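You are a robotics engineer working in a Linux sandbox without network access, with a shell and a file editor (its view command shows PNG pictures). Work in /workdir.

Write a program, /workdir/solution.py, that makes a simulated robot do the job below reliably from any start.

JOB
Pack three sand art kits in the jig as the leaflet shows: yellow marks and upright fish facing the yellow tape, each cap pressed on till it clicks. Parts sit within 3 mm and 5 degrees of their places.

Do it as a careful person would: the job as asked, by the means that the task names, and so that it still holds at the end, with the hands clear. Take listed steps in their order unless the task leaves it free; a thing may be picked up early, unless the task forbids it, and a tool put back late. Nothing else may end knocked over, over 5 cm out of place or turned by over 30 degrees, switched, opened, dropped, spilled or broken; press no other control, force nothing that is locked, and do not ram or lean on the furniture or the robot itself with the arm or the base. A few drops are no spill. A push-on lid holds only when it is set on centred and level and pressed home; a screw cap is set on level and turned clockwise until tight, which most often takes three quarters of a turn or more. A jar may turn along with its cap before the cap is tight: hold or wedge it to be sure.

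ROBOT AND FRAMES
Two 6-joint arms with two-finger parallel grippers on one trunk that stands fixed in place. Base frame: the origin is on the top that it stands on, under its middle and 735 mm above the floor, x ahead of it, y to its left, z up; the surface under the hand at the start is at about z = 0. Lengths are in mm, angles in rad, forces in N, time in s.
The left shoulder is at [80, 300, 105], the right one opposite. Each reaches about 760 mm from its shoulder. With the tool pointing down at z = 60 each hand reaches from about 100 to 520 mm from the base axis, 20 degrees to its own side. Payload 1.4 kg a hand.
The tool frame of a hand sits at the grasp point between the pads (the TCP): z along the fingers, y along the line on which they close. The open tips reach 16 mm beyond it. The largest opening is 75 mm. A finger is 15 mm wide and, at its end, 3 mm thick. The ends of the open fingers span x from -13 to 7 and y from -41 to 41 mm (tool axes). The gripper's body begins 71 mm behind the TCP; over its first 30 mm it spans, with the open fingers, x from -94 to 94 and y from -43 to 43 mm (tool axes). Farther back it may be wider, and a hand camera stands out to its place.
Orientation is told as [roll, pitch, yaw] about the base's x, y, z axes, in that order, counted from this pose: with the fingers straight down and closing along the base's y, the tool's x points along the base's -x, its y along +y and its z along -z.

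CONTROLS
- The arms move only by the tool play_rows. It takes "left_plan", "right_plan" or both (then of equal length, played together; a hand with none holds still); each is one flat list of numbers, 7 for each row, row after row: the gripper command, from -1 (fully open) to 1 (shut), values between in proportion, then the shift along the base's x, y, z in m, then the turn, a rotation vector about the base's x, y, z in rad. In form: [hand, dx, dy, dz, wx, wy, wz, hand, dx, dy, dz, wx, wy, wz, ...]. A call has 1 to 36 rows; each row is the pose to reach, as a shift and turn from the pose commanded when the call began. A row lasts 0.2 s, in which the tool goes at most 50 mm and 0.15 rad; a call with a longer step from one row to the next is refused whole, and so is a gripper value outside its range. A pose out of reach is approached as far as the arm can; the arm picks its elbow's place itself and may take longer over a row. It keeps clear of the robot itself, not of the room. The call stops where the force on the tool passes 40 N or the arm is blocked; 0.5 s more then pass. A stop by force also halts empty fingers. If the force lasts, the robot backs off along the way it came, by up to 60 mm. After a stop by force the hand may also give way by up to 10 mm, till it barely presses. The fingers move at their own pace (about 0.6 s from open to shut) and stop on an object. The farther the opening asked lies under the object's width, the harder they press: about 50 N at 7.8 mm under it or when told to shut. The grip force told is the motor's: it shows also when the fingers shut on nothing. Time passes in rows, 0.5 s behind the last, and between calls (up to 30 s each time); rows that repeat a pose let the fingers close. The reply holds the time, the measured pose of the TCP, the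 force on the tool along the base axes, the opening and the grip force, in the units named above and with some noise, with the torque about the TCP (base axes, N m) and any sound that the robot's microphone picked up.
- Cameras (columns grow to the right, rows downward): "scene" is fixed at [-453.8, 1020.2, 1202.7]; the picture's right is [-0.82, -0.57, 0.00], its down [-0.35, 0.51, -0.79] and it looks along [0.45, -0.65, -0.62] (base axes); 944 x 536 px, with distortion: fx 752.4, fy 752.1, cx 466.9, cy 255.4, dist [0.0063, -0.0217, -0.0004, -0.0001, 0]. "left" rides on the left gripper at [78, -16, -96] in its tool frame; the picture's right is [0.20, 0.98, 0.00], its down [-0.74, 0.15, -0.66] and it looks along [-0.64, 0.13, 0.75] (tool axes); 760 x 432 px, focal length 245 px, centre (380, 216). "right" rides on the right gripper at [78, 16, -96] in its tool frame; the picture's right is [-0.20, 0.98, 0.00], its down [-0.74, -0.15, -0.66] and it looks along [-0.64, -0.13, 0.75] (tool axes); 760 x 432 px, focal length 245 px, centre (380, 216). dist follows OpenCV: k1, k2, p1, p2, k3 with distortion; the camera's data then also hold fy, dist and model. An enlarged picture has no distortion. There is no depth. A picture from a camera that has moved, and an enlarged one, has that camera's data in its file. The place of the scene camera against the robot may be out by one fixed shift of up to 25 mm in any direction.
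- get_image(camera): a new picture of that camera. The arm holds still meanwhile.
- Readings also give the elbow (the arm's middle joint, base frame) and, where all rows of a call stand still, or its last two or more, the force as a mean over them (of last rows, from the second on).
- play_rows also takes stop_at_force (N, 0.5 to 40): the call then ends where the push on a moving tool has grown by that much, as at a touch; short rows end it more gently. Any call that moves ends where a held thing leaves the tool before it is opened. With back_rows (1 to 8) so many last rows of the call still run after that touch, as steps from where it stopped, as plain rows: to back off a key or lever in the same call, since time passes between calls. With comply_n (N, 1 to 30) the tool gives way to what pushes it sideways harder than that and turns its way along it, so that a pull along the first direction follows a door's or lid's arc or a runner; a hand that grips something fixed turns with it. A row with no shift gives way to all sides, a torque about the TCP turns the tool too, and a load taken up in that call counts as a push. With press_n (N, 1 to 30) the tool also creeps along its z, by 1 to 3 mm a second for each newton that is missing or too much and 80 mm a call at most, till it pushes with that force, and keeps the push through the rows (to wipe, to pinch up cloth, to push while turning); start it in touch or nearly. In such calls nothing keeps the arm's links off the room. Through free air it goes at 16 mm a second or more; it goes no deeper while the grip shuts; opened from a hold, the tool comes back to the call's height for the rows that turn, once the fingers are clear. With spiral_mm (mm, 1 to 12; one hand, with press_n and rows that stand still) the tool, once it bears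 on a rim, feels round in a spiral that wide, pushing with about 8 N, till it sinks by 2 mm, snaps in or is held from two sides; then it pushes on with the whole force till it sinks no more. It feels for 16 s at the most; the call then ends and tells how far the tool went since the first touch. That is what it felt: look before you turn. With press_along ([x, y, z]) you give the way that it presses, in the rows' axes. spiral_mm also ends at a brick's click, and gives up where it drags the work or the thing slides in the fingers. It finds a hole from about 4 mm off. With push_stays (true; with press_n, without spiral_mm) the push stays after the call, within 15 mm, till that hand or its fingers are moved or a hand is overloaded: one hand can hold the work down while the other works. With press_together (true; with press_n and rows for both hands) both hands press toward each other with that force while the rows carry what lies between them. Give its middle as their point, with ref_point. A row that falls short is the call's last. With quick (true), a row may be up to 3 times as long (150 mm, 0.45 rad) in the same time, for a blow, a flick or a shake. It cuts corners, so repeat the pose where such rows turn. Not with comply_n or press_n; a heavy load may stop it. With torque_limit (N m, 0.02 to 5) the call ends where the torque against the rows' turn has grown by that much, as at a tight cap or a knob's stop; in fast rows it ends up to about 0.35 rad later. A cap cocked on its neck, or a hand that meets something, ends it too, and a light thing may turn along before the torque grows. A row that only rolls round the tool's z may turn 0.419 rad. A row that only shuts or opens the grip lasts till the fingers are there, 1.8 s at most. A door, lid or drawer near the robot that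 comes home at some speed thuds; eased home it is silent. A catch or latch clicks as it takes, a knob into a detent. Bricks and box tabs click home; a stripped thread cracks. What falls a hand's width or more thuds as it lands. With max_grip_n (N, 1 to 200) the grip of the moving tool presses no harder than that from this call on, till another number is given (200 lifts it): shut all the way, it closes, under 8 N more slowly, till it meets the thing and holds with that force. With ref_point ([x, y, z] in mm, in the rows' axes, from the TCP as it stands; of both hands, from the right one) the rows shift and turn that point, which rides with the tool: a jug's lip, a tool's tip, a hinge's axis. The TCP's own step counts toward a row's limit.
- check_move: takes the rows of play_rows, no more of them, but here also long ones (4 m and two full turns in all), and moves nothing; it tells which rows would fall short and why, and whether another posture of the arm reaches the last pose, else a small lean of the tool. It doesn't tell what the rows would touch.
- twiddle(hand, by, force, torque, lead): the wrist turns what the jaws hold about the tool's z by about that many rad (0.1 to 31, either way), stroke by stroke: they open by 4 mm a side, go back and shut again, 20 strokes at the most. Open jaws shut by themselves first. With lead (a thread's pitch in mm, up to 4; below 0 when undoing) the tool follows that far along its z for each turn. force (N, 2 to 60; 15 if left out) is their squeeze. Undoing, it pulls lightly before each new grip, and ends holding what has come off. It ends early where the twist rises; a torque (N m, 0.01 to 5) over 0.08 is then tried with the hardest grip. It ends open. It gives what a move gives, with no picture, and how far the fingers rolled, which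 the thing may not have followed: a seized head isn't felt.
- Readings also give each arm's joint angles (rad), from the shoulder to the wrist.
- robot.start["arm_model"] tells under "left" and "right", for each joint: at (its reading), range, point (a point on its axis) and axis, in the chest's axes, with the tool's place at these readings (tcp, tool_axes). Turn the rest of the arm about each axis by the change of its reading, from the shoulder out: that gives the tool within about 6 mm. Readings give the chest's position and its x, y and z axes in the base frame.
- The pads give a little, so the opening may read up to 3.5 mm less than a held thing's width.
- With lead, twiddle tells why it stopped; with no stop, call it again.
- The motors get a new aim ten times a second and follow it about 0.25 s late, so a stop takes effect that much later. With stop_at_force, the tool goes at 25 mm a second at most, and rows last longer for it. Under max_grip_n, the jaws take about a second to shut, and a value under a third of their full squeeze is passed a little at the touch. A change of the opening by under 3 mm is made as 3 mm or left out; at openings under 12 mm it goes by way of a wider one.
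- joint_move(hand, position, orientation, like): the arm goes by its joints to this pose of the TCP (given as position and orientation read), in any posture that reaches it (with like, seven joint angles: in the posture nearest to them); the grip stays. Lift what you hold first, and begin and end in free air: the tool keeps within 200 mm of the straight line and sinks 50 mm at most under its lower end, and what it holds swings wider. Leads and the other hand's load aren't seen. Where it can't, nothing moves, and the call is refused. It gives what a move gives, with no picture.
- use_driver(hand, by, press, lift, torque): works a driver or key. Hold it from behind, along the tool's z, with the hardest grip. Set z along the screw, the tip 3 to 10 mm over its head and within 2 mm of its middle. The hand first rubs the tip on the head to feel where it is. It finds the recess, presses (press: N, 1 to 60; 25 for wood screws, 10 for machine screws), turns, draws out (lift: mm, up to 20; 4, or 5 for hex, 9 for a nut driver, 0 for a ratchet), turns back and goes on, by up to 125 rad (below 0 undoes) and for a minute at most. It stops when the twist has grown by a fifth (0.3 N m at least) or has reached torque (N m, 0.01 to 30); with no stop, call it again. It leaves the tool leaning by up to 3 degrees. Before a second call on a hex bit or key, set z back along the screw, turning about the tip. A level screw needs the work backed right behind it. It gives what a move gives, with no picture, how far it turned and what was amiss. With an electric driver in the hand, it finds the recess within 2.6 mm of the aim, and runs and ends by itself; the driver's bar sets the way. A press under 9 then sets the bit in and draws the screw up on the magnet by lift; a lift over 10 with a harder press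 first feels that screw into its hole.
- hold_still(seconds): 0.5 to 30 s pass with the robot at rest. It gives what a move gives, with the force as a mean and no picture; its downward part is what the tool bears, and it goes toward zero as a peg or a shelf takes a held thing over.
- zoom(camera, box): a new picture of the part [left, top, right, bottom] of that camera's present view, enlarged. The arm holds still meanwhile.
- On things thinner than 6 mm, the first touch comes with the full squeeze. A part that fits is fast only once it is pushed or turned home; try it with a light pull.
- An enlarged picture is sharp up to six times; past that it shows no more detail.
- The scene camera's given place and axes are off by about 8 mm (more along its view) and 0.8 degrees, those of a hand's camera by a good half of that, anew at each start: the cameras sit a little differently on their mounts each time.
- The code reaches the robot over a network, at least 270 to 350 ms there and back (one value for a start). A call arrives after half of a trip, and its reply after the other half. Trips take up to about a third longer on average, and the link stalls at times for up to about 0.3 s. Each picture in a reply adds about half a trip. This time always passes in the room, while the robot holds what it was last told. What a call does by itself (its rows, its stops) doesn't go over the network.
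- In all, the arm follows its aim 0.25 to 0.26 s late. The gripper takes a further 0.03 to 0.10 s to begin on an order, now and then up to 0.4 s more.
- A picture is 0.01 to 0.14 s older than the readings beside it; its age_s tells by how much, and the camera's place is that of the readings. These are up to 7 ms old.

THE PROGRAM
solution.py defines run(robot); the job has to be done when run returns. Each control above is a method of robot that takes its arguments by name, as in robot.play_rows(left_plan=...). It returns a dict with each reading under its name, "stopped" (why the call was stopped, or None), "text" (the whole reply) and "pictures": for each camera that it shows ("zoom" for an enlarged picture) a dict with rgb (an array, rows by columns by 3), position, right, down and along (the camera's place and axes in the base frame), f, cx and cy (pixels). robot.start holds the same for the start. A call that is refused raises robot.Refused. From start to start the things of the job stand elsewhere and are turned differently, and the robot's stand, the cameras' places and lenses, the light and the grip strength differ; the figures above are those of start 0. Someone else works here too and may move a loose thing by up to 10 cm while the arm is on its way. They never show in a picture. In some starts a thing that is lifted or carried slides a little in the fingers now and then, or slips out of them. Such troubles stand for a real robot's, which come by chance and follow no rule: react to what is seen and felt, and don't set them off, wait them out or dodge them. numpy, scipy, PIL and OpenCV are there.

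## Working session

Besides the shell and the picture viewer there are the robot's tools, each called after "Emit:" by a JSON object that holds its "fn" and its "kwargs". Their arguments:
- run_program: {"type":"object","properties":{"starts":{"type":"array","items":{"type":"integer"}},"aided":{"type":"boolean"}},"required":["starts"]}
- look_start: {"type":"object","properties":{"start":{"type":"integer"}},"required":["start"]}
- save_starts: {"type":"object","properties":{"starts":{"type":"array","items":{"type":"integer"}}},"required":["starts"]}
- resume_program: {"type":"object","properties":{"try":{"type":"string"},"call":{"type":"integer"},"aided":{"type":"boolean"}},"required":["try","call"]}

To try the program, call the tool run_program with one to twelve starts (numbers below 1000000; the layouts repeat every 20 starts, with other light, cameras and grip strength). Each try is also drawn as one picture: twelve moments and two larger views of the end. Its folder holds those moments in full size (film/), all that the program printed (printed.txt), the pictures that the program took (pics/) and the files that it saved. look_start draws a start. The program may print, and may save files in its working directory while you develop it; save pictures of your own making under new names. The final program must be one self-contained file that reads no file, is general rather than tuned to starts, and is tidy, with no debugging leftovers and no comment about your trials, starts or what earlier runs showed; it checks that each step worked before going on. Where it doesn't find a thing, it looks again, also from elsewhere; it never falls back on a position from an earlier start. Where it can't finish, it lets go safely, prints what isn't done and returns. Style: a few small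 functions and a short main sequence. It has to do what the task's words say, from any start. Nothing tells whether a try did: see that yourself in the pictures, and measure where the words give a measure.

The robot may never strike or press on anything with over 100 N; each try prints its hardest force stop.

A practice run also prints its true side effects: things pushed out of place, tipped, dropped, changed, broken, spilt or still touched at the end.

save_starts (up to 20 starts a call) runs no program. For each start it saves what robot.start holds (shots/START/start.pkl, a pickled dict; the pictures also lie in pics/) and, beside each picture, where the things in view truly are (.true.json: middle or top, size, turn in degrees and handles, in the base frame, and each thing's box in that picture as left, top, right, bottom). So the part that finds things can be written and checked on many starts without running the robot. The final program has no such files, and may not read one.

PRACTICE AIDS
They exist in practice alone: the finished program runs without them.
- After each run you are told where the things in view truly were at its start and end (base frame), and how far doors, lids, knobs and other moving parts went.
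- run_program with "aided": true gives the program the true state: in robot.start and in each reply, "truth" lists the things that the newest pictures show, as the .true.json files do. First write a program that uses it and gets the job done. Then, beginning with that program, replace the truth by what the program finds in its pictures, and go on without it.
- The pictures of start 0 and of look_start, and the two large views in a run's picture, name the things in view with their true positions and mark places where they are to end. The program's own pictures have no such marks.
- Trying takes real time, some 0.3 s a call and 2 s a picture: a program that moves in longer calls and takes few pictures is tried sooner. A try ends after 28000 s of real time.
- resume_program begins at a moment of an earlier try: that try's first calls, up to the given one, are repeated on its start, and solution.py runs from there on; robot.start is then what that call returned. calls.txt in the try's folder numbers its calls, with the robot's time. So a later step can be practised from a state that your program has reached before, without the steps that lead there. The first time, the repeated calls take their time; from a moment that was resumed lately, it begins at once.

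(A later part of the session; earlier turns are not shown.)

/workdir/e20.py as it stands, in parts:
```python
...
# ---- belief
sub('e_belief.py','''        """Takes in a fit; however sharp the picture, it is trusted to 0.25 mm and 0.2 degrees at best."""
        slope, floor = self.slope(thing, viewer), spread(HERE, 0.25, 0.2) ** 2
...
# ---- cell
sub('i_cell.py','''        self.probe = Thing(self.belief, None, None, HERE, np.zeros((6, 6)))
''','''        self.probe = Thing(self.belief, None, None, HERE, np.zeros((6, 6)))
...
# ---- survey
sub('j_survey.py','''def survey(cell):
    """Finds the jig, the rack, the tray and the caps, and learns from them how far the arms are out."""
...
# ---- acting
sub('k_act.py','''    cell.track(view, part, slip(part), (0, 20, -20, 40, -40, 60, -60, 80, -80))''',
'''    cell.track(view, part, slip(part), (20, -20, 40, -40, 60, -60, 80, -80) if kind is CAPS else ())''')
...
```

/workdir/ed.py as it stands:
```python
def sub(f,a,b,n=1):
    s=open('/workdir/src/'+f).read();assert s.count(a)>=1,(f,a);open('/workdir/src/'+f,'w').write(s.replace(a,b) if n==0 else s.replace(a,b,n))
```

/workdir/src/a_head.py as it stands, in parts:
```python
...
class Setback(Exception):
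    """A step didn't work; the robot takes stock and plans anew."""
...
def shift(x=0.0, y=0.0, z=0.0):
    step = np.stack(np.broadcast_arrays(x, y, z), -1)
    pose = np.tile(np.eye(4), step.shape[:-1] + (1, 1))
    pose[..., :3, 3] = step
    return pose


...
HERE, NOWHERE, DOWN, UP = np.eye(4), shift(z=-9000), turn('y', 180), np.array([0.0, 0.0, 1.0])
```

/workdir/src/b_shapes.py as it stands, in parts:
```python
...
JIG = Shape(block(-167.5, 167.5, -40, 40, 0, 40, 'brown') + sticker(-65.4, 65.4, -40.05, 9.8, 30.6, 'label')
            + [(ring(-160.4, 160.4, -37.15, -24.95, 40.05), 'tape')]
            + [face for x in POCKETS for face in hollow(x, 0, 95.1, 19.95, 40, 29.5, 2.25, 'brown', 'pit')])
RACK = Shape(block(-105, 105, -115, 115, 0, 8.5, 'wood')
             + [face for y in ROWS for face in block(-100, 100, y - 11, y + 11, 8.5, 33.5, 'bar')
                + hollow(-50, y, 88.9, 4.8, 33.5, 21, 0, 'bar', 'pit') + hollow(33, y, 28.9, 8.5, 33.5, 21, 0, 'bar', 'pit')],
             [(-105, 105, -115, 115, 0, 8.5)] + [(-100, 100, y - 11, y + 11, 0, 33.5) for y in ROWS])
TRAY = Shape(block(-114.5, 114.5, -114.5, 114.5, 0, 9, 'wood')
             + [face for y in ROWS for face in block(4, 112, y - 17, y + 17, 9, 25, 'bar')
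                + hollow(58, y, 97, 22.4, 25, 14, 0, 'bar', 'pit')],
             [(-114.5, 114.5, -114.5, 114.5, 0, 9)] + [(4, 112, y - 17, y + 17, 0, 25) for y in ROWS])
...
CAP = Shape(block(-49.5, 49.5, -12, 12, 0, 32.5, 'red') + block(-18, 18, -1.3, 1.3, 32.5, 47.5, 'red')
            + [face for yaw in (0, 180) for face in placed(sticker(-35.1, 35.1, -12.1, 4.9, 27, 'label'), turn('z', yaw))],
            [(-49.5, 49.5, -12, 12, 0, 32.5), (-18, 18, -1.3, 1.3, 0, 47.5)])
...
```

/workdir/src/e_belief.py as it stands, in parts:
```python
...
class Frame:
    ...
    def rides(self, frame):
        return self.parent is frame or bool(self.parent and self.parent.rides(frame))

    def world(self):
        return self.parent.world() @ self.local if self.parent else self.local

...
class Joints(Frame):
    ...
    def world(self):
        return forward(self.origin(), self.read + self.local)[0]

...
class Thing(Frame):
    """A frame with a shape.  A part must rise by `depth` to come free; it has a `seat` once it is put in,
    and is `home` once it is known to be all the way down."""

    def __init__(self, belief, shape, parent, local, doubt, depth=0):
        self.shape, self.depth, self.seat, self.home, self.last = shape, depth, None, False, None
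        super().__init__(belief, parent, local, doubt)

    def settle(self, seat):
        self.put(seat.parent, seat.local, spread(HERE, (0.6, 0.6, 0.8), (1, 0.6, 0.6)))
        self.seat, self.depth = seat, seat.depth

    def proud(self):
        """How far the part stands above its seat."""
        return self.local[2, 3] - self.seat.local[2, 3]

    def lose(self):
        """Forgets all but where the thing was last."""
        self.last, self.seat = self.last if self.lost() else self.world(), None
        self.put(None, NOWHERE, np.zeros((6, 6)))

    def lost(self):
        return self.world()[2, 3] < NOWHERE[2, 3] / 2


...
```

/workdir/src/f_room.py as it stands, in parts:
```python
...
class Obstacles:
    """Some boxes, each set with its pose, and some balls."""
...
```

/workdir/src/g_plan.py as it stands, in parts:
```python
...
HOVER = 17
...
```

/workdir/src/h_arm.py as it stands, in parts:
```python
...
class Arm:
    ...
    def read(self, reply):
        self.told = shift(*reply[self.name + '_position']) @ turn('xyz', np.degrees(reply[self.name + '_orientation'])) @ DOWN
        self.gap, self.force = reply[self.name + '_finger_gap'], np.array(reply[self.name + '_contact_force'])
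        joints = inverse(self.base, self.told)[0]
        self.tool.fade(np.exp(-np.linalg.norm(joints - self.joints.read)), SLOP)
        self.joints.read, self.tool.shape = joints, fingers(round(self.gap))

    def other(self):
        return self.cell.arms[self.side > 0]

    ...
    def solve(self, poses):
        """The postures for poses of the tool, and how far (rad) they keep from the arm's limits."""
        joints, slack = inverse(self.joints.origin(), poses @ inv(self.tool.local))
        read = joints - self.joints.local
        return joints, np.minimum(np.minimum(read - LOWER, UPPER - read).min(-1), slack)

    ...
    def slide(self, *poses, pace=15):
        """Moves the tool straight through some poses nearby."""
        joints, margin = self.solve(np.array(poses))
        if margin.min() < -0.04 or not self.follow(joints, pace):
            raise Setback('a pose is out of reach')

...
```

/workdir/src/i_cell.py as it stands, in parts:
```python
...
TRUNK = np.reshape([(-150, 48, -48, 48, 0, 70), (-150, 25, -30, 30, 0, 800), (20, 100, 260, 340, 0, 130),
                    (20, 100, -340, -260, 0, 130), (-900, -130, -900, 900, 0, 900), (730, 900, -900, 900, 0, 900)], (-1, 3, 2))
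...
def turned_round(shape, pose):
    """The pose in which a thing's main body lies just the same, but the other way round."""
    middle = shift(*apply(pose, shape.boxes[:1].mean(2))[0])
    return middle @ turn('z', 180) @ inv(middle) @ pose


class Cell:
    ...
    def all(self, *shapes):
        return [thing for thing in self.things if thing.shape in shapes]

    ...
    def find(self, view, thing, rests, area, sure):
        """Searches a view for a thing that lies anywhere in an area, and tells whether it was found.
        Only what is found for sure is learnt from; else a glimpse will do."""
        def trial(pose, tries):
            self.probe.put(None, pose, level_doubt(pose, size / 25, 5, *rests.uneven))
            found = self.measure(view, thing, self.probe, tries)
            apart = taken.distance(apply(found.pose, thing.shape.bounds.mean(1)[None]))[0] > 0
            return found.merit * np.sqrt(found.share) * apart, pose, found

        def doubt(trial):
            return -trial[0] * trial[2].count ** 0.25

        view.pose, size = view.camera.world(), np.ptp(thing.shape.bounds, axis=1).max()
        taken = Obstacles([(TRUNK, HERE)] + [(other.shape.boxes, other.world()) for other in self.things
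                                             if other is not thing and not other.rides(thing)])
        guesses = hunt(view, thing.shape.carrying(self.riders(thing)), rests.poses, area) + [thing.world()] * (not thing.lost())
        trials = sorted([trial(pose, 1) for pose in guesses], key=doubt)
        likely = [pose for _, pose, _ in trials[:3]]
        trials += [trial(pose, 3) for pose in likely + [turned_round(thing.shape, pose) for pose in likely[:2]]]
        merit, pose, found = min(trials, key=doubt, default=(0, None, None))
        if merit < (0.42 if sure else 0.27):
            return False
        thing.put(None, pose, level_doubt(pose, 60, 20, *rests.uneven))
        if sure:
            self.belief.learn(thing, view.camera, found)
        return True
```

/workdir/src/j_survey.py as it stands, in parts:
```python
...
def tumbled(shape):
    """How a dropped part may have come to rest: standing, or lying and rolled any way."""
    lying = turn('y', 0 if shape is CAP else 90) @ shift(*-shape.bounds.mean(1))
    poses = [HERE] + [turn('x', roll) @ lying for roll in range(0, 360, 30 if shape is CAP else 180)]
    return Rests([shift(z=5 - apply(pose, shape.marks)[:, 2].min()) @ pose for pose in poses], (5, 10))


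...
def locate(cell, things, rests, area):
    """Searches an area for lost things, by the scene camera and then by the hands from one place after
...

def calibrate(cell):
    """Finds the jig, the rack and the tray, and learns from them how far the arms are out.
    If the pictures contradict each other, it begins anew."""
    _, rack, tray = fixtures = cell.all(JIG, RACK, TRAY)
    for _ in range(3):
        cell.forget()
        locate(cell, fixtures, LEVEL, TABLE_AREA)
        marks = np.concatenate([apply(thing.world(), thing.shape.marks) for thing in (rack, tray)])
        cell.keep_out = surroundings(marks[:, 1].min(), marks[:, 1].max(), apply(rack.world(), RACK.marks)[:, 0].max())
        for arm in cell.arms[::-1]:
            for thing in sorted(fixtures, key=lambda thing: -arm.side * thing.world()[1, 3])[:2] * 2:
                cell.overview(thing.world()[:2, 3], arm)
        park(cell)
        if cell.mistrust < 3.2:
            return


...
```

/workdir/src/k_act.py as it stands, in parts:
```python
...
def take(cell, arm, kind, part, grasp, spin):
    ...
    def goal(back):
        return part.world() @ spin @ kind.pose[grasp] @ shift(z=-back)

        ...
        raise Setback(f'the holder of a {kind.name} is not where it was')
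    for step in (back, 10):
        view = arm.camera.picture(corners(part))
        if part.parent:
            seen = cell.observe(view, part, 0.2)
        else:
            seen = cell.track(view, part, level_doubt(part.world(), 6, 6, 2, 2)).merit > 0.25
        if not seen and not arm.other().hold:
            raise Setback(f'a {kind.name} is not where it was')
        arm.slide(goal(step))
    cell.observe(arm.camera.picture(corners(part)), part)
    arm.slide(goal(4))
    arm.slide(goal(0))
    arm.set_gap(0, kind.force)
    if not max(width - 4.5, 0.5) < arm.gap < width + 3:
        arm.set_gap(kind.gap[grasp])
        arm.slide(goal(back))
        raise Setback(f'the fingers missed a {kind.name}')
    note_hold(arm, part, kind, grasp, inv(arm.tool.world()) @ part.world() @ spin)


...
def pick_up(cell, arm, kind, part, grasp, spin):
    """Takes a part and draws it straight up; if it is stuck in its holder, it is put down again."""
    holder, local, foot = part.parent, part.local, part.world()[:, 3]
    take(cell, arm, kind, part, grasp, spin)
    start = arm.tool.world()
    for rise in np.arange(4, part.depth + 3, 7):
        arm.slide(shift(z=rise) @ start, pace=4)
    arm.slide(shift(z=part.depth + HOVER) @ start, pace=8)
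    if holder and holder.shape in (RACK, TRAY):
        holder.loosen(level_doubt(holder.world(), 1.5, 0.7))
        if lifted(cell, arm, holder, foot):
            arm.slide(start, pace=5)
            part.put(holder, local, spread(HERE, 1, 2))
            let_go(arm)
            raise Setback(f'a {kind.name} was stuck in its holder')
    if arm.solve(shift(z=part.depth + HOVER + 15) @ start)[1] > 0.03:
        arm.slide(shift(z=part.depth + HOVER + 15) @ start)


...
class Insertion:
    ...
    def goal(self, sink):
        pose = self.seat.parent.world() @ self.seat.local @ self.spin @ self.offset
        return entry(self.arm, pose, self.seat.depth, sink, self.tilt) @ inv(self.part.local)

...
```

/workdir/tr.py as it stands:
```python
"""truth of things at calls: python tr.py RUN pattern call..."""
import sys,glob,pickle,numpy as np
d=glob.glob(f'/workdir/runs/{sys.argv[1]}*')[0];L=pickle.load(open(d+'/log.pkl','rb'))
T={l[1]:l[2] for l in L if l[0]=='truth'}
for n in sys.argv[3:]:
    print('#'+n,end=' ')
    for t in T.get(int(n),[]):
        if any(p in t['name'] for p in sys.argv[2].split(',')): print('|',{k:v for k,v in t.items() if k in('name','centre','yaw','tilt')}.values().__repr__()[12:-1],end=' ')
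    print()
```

```bash
cd /workdir && f=runs/019_start14/log.txt; n=$(grep -n "SETBACK a stick would" $f | cut -d: -f1); sed -n "$((n-80)),$((n+1))p" $f | grep "^#.*rows\|lag\|poke"| cut -c1-135; sed -n "$((n+1)),$((n+110))p" $f | grep ">>\|lag\|poke"| cut -c1-135 | head -20
```

```text
#624 t=1142 left rows=19 d=[  19.06 -205.85   -0.5 ] p=[285.6 260.1 214.9] f=[2.  1.8 0.5] gap=3.0  
#625 t=1147 left rows=18 d=[ -35.88 -129.88   -2.8 ] p=[250.9 130.7 211.9] f=[0.1 0.7 0.4] gap=3.0  
#627 t=1152 right rows=19 d=[-163.19  303.77 -324.38] p=[199.1   4.5 288.6] f=[1.4 1.6 2.2] gap=34.4  
#630 t=1156 left rows=4 d=[ -0.2   -7.48 -24.42] p=[251.8 123.1 190.7] f=[-0.8 -0.4 -0.4] gap=3.0  
      poke [0. 0. 0. 0. 0. 0.] tilt 0.0
#633 t=1160 left rows=3 d=[  0.09  -0.73 -12.78] p=[251.9 118.  183.5] f=[-1.2  0.8  1.3] gap=3.0  
#636 t=1163 left rows=3 d=[-0.05  3.98 -8.93] p=[253.6 116.1 183. ] f=[-1.2  0.1  5.1] gap=3.0  
      lag -4 [] [8.317746141718779] lead [ -1.76  10.25 -14.  ]
#637 t=1165 left rows=4 d=[  1.76 -10.25  17.  ] p=[253.2 114.9 183.9] f=[ 0.2  1.5 -1.2] gap=3.0  
#638 t=1166 left rows=2 d=[-1.43  7.26  3.51] p=[252.4 121.3 188.5] f=[ 0.3 -1.3  2. ] gap=3.0  
      poke [ 0.39 -0.99  0.    0.    0.   -0.01] tilt 0.0
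#639 t=1167 left rows=2 d=[ -1.74   0.53 -10.16] p=[249.3 123.  178.1] f=[ 0.3 -0.5  1.5] gap=3.0  
#642 t=1171 left rows=2 d=[ 1.82 -0.57 -4.26] p=[250.5 122.9 174.6] f=[ 0.3 -0.6  0.3] gap=3.0  
      lag -4 [] [0.7711883020704272] lead [ 1.98 -1.64 -0.52]
#643 t=1172 left rows=2 d=[ 0.6  -0.45 -4.78] p=[251.4 122.3 170.8] f=[ 0.4 -0.3  0.2] gap=3.0  
      lag 0 [] [0.9689738986922193] lead [ 1.68 -1.49 -1.49]
#644 t=1173 left rows=3 d=[ -0.31   0.16 -10.  ] p=[252.3 118.7 170.6] f=[0.7 1.7 8.1] gap=3.0  
      lag 9 [] [9.71352688451441] lead [  0.47   2.27 -11.29]
#645 t=1175 left rows=4 d=[-0.47 -2.27 14.29] p=[250.  120.2 171.4] f=[ 0.2  0.  -2.1] gap=3.0  
#646 t=1176 left rows=3 d=[ 0.96  2.37 15.37] p=[250.4 122.4 186.7] f=[-1.1 -0.7  0.4] gap=3.0  
      poke [ 0.06  0.25  0.   -0.   -0.    0.01] tilt 0.0
#647 t=1178 left rows=2 d=[ 1.9   0.55 -8.99] p=[254.4 120.7 183.7] f=[ 0.4 -0.5  4.1] gap=3.0  
#650 t=1181 left rows=3 d=[-1.62  1.4  -9.39] p=[255.1 117.9 183.2] f=[-0.3  0.4  6.3] gap=3.0  
      lag -4 [] [8.837038863805143] lead [ -4.42   6.45 -14.87]
#651 t=1182 left rows=4 d=[ 4.42 -6.45 17.87] p=[256.6 117.1 186.3] f=[-1.  -0.1 -1. ] gap=3.0  
#652 t=1184 left rows=2 d=[-3.95  5.14  0.86] p=[253.  120.9 188.5] f=[ 2.3 -0.2  2.7] gap=3.0  
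      poke [-0.6  -0.11 -0.   -0.    0.   -0.  ] tilt 0.0
#653 t=1185 left rows=2 d=[ -0.83   2.03 -10.4 ] p=[251.6 124.4 178.4] f=[ 1.7 -1.5  1.4] gap=3.0  
#656 t=1189 left rows=2 d=[ 0.47 -1.14 -4.57] p=[252.5 123.9 174.4] f=[ 0.2 -0.7  0.9] gap=3.0  
      lag -4 [] [0.5923689094628641] lead [ 0.14 -2.11 -0.87]
#657 t=1190 left rows=2 d=[-0.44 -0.62 -4.6 ] p=[253.2 122.8 170.8] f=[-0.3 -0.5  1.3] gap=3.0  
      lag 0 [] [0.9910745847978606] lead [-1.   -1.63 -1.87]
#658 t=1191 left rows=3 d=[ -1.15   0.49 -10.02] p=[254.3 120.3 170.7] f=[-0.2  0.7  5.4] gap=3.0  
      lag 9 [] [9.860576208341108] lead [ -3.25   1.36 -11.79]
#659 t=1193 left rows=4 d=[ 3.25 -1.36 14.79] p=[252.3 122.3 172.2] f=[-0.6 -0.3 -2. ] gap=3.0  
#660 t=1194 left rows=3 d=[-0.37  1.09 14.52] p=[253.1 124.  186.7] f=[-2.2  0.5 -2.7] gap=3.0  
>> take_stock  stick
>> put left stick 24
      poke [0. 0. 0. 0. 0. 0.] tilt 3.3333333333333335
      lag -4 [] [0.8632356236972658] lead [-1.51  1.7   1.59]
      lag 0 [] [-0.5437430571833103] lead [-0.67  1.15  2.1 ]
      lag 9 [] [2.615397989057243] lead [ 0.7   0.88 -0.47]
      lag 19 [] [-0.3355450296507189] lead [ 0.4   0.86 -0.13]
      lag 28.68629150101524 [] [0.04399572763032524] lead [-0.81  1.46 -0.22]
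>> take_stock  cap
```

```bash
cd /workdir && export OMP_NUM_THREADS=1 OPENBLAS_NUM_THREADS=1 && grep -A9 "^#639 " runs/019_start14/log.txt | cut -c1-150; python rep.py 019_start14 1643 1644 1647 1648; python tr.py 019_start14 stick,case 640 643
```

```text
#639 t=1167 left rows=2 d=[ -1.74   0.53 -10.16] p=[249.3 123.  178.1] f=[ 0.3 -0.5  1.5] gap=3.0  
#640 zoom {'camera': 'right', 'box': [232, 35, 422, 143]}
    fit[1643] CASE merit 0.39 n 300 sh 0.81 step [-0.68  0.7  -0.04  0.06  0.06  0.03] sd [0.67 0.53 0.62 0.19 0.21 0.22]
    fit[1644] STICK merit 0.55 n 135 sh 0.55 step [ 0.03 -0.4  -0.34  0.07 -0.22 -0.03] sd [0.96 0.97 0.99 0.4  0.47 0.71]
    fit[1645] STICK merit 0.56 n 133 sh 0.49 step [-0.26  0.05 -0.96  0.01 -0.49 -0.02] sd [8.93 1.01 6.38 0.43 7.01 0.46]
#641 zoom {'camera': 'left', 'box': [222, 32, 557, 222]}
    fit[1647] CASE merit 0.54 n 300 sh 0.69 step [-0.34  0.19 -0.72 -0.07  0.4  -0.05] sd [1.04 0.8  0.74 0.31 0.34 0.37]
    fit[1648] STICK merit 0.84 n 232 sh 0.50 step [ 0.08  0.05 -0.04 -0.02  0.02 -0.14] sd [0.35 0.16 0.3  0.15 0.34 0.61]
#642 t=1171 left rows=2 d=[ 1.82 -0.57 -4.26] p=[250.5 122.9 174.6] f=[ 0.3 -0.6  0.3] gap=3.0  
      lag -4 [] [0.7711883020704272] lead [ 1.98 -1.64 -0.52]
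#640 | ['clear kit case', [413.0, 229.0, 64.0], -150.0, 0] | ['long peeling stick', [246.0, 131.0, 181.0], -105.0, 0] | ['clear kit case', [318.0, 174.0, 64.0], -150.0, 0] | ['long peeling stick', [294.0, 162.0, 70.0], 19.0, 0] | ['clear kit case', [223.0, 120.0, 64.0], -150.0, 0] | ['long peeling stick', [199.0, 108.0, 70.0], 7.0, 0] 
#643 | ['clear kit case', [413.0, 229.0, 64.0], -150.0, 0] | ['long peeling stick', [248.0, 130.0, 174.0], -105.0, 0] | ['clear kit case', [318.0, 174.0, 64.0], -150.0, 0] | ['long peeling stick', [294.0, 162.0, 70.0], 19.0, 0] | ['clear kit case', [223.0, 119.0, 64.0], -150.0, 0] | ['long peeling stick', [199.0, 107.0, 70.0], 7.0, 1] 
```

View /workdir/v/a.png

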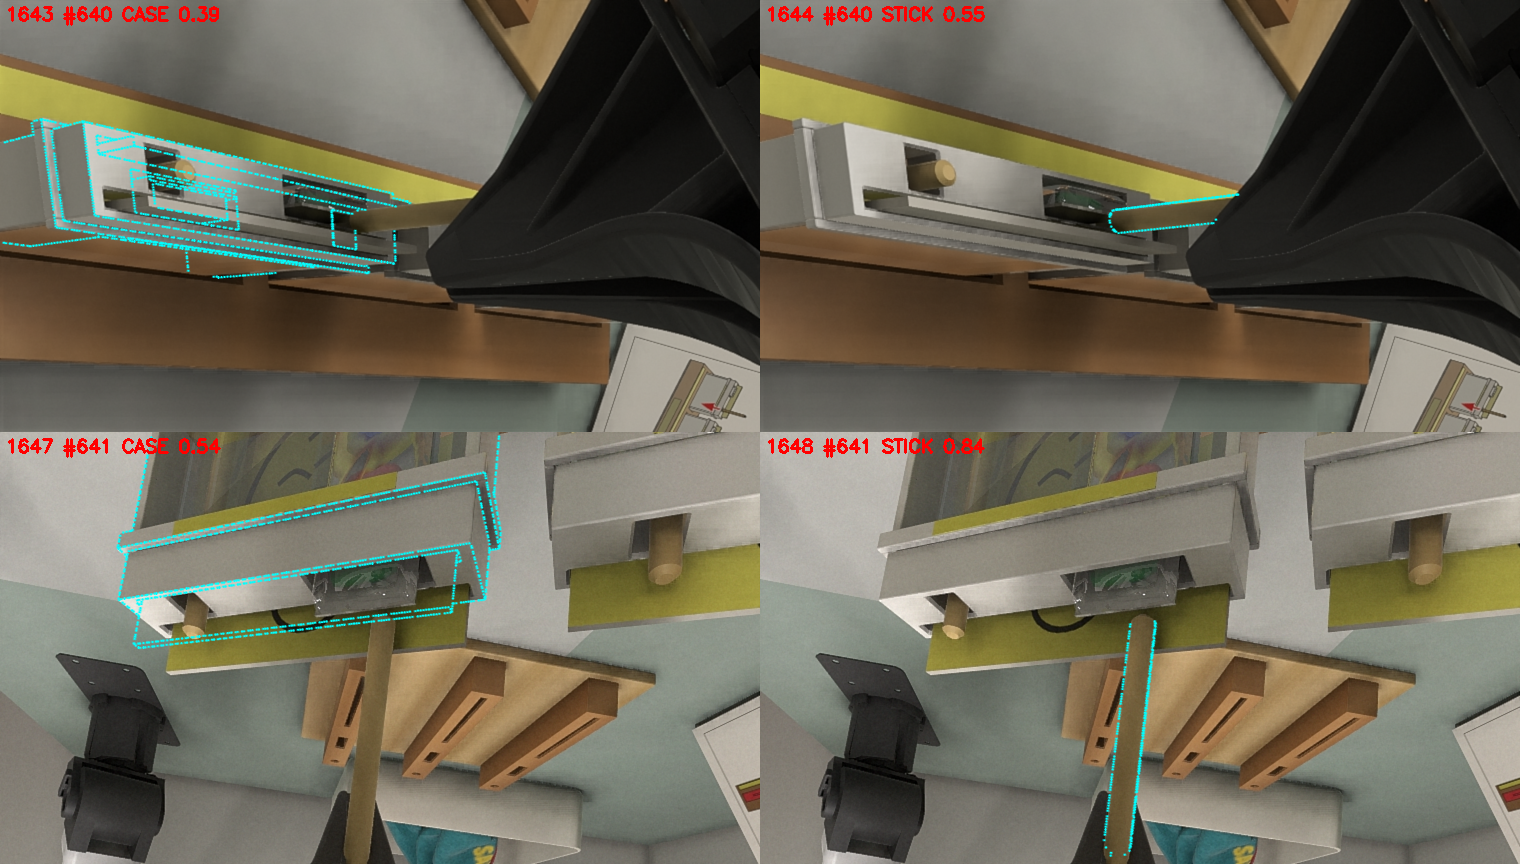

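```bash
cd /workdir && export OMP_NUM_THREADS=1 OPENBLAS_NUM_THREADS=1 && grep -h "find.*JIG" runs/019_start1[2-9]/log.txt | cut -c1-150 | awk 'NR<60' | sed 's/ \[0. 0. 1.\]//' | tail -42; python - <<'EOF'
import re
L=open('/workdir/runs/019_start14/log.txt').read().split('\n')
k=[i for i,l in enumerate(L) if 'SETBACK a pose' in l][0]
print('\n'.join(l[:160] for l in L[k:k+14]))
EOF
```

```text
    find scene JIG True [(0.72, 16), (0.72, 15), (0.72, 8), (0.71, 5)] [221.73 -43.8    0.  ] 161.4
    find right JIG True [(0.89, 65), (0.89, 64), (0.89, 54), (0.88, 66)] [234.41 -40.08   0.  ] 172.9
    find right JIG True [(0.65, 1380), (0.65, 1379), (0.65, 1378), (0.65, 1368)] [227.96 -43.66   0.  ] 172.8
    find scene JIG True [(0.87, 15), (0.87, 5), (0.86, 16), (0.86, 10)] [304.24 165.99   0.  ] -146.7
    find left JIG True [(0.81, 67), (0.8, 69), (0.8, 68), (0.8, 66)] [322.63 177.83   0.  ] -149.1
    find left JIG True [(0.7, 1545), (0.69, 1535), (0.68, 1549), (0.66, 1548)] [325.83 170.84   0.  ] 30.7
    find left JIG True [(0.68, 1714), (0.66, 1716), (0.66, 1715), (0.66, 1711)] [325.73 171.22   0.  ] -149.6
    find left JIG True [(0.65, 1841), (0.64, 1842), (0.64, 1838), (0.61, 1839)] [326.23 170.6    0.  ] 30.5
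    find scene JIG True [(0.94, 15), (0.93, 7), (0.93, 5), (0.92, 16)] [ 242.8  -119.83    0.  ] 45.0
    find right JIG True [(0.89, 67), (0.88, 68), (0.88, 66), (0.88, 56)] [253.82 -98.31   0.  ] 36.9
    find right JIG True [(0.61, 1636), (0.6, 1635), (0.6, 1634), (0.59, 1637)] [ 255.29 -101.81    0.  ] 35.5
    find scene JIG True [(0.64, 16), (0.64, 15), (0.64, 6), (0.64, 5)] [219.7 -26.1   0. ] 15.6
    find right JIG True [(0.9, 69), (0.9, 68), (0.9, 67), (0.9, 66)] [257.16 -63.06   0.  ] 13.3
    find right JIG True [(0.61, 1365), (0.61, 1364), (0.6, 1354), (0.59, 1356)] [250.31 -46.47   0.  ] -166.6
    find scene JIG True [(0.89, 16), (0.89, 15), (0.89, 7), (0.89, 5)] [233.69 -38.37   0.  ] -9.0
    find right JIG True [(0.88, 66), (0.88, 65), (0.88, 64), (0.87, 67)] [239.55 -25.37   0.  ] -8.4
    find right JIG True [(0.62, 1413), (0.6, 1409), (0.6, 1398), (0.58, 1412)] [248.15 -18.3    0.  ] 170.0
    find scene JIG True [(0.55, 17), (0.55, 16), (0.55, 15), (0.55, 14)] [258.06 -69.64   0.  ] 18.9
    find right JIG True [(0.79, 68), (0.79, 67), (0.79, 66), (0.78, 58)] [233.39 -87.45   0.  ] 13.2
    find right JIG True [(0.88, 625), (0.88, 624), (0.88, 623), (0.88, 613)] [ 237.16 -101.54    0.  ] 10.2
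    find right JIG True [(0.8, 825), (0.79, 836), (0.79, 834), (0.78, 835)] [ 237.93 -100.9     0.  ] 10.2
    find right JIG True [(0.83, 919), (0.82, 922), (0.81, 930), (0.8, 932)] [ 237.44 -101.53    0.  ] 10.3
    find scene JIG True [(0.39, 1023), (0.38, 1024), (0.38, 1014), (0.38, 1013)] [ 252.72 -108.15    0.  ] 0.8
    find right JIG True [(0.82, 1075), (0.82, 1066), (0.8, 1077), (0.8, 1076)] [236.05 -97.7    0.  ] 13.4
    find right JIG True [(0.82, 1210), (0.82, 1209), (0.82, 1207), (0.82, 1198)] [ 236.53 -101.92    0.  ] 10.5
    find right JIG True [(0.83, 1315), (0.83, 1306), (0.82, 1314), (0.81, 1316)] [ 238.39 -101.6     0.  ] 10.7
    find right JIG True [(0.84, 1465), (0.84, 1464), (0.82, 1463), (0.82, 1453)] [ 237.16 -102.34    0.  ] 10.5
    find right JIG True [(0.81, 1582), (0.81, 1581), (0.81, 1574), (0.8, 1584)] [ 237.78 -102.52    0.  ] 10.5
    find scene JIG True [(0.43, 1698), (0.43, 1689), (0.43, 1688), (0.42, 1699)] [242.75 -74.57   0.  ] 20.4
    find right JIG True [(0.83, 1750), (0.83, 1749), (0.82, 1748), (0.82, 1739)] [236.43 -96.91   0.  ] 13.9
    find right JIG True [(0.77, 1878), (0.75, 1889), (0.74, 1888), (0.74, 1887)] [ 237.23 -100.16    0.  ] 10.0
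    find right JIG True [(0.83, 1991), (0.82, 2003), (0.82, 2002), (0.82, 2001)] [ 237.21 -102.06    0.  ] 10.1
    find right JIG True [(0.82, 2123), (0.81, 2122), (0.81, 2121), (0.8, 2114)] [ 237.16 -101.54    0.  ] 10.0
    find right JIG True [(0.82, 2241), (0.81, 2242), (0.81, 2240), (0.8, 2239)] [ 237.   -101.45    0.  ] 10.2
    find scene JIG True [(0.39, 2473), (0.39, 2472), (0.39, 2471), (0.39, 2470)] [264.5  -65.33   0.  ] 18.5
    find right JIG True [(0.79, 2514), (0.78, 2524), (0.77, 2512), (0.76, 2525)] [231.97 -96.48   0.  ] 14.1
    find right JIG True [(0.8, 2650), (0.8, 2649), (0.79, 2651), (0.79, 2638)] [ 237.67 -100.77    0.  ] 10.6
    find scene JIG False [(0.24, 18), (0.23, 15), (0.23, 7), (0.22, 16)] [    0.     0. -9000.] 0.0
    find left JIG False [(0.23, 101), (0.19, 102), (0.17, 104), (0.15, 115)] [    0.     0. -9000.] 0.0
    find right JIG True [(0.79, 134), (0.79, 133), (0.79, 129), (0.79, 124)] [233.07 -42.27   0.  ] 160.3
    find right JIG True [(0.89, 156), (0.89, 155), (0.89, 154), (0.89, 153)] [238.22 -23.01   0.  ] 172.6
    find right JIG True [(0.66, 1418), (0.66, 1417), (0.66, 1406), (0.65, 1419)] [250.08 -22.02   0.  ] 171.4
!! SETBACK a pose is out of reach
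>> take_stock  stick
#611 t=1089 left rows=12 d=[217.15 217.06 275.37] p=[486.8 -58.3 360.9] f=[-1.6  1.1 -2.1] gap=3.0  
#612 t=1092 left rows=12 d=[-123.9   354.35  256.27] p=[362.7 296.2 620.7] f=[-0.1  0.   3.5] gap=3.0  
#613 t=1096 left rows=15 d=[ -30.96  -58.09 -219.83] p=[331.9 239.3 403.1] f=[1.6 1.5 1.7] gap=3.0  
#614 t=1100 left rows=15 d=[ -77.23    1.95 -127.4 ] p=[255.5 242.1 275.6] f=[ 0.8  0.4 -0.4] gap=3.0  
#615 get_image {'camera': 'left'}
    fit[1532] JIG merit 0.65 n 300 sh 1.00 step [ 0.4   1.34  0.2   0.23 -0.1   0.01] sd [3.1  3.   1.6  0.52 0.51 0.58]
    fit[1533] fingers merit 0.82 n 271 sh 0.68 step [ 0.03  0.01  0.07  0.01 -0.01  0.  ] sd [0.11 0.09 0.18 0.08 0.09 0.13]
    find left JIG True [(0.7, 1545), (0.69, 1535), (0.68, 1549), (0.66, 1548)] [325.83 170.84   0.  ] 30.7 [0. 0. 1.]
#616 t=1109 left rows=17 d=[ 74.31  -0.8  123.46] p=[326.8 241.4 393.9] f=[-0.9 -1.  -3.6] gap=3.0  
#617 t=1114 left rows=16 d=[ 32.91  58.1  222.95] p=[361.9 299.7 616.7] f=[-0.5 -1.  -3. ] gap=3.0  
#618 t=1119 right rows=20 d=[ -43.79   80.86 -372.27] p=[ 324.4 -216.8  243.9] f=[ 1.5 -0.8  1.4] gap=34.4  
#619 get_image {'camera': 'right'}
```

```bash
cd /workdir && export OMP_NUM_THREADS=1 OPENBLAS_NUM_THREADS=1 && cat > e21.py <<'EOF'
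from ed import sub
sub('e_belief.py','''    and is `home` once it is known to be all the way down."""''','''    and is `home` once it is known to be all the way down.  A thing with a `heading` may be moved, but not turned round."""''')
sub('e_belief.py','''        self.shape, self.depth, self.seat, self.home, self.last = shape, depth, None, False, None
''','''        self.shape, self.depth, self.seat, self.home, self.last, self.heading = shape, depth, None, False, None, np.zeros(3)
''')
sub('i_cell.py','''        def trial(pose, tries):
''','''        def trial(pose, tries):
            pose = turned_round(thing.shape, pose) if pose[:3, 0] @ thing.heading < 0 else pose
''')
sub('i_cell.py','''        taken = Obstacles([(TRUNK, HERE)] + [(other.shape.boxes, other.world()) for other in self.things
                                             if other is not thing and not other.rides(thing)])
''','''        taken = [(other.shape.boxes, other.world()) for other in self.things if other is not thing and not other.rides(thing)]
        taken = Obstacles(taken + [(TRUNK, HERE)] + self.keep_out * bool(thing.depth))
''')
sub('j_survey.py','''    calibrate(cell)
    locate(cell, [cell.add''','''    calibrate(cell)
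    for thing in cell.all(JIG, RACK, TRAY):
        thing.heading = thing.world()[:3, 0]
    locate(cell, [cell.add''')
sub('j_survey.py',"30 if shape is CAP else 180","30 if shape is CAP else 90")
sub('k_act.py','''            raise Setback(f'a {kind.name} is not where it was')
        arm.slide(goal(step))
''','''            raise Setback(f'a {kind.name} is not where it was')
        if step == back and not arm.other().hold and arm.solve(shift(z=part.depth + 7) @ goal(0))[1] < 0:
            raise Setback(f'a {kind.name} could not be lifted with this grasp')
        arm.slide(goal(step))
''')
sub('k_act.py','''    for rise in np.arange(4, part.depth + 3, 7):
        arm.slide(shift(z=rise) @ start, pace=4)
    arm.slide(shift(z=part.depth + HOVER) @ start, pace=8)
''','''    for rise in np.arange(4, part.depth + HOVER + 3, 7):
        if rise < part.depth + 7 or arm.solve(shift(z=rise) @ start)[1] > 0:
            arm.slide(shift(z=rise) @ start, pace=4)
''')
EOF
python e21.py && ./build.sh && (python mock.py 14 > v/m1.txt 2>&1 & python mock.py 18 > v/m2.txt 2>&1; wait); cat v/m1.txt v/m2.txt | cut -c1-200
```

```text
1680 solution.py
14: cpu 33 calls 866 
   t=1171 pics 280 handovers 8 setbacks [] done 15
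18: cpu 29 calls 793 
   t=1108 pics 256 handovers 4 setbacks [] done 15
```

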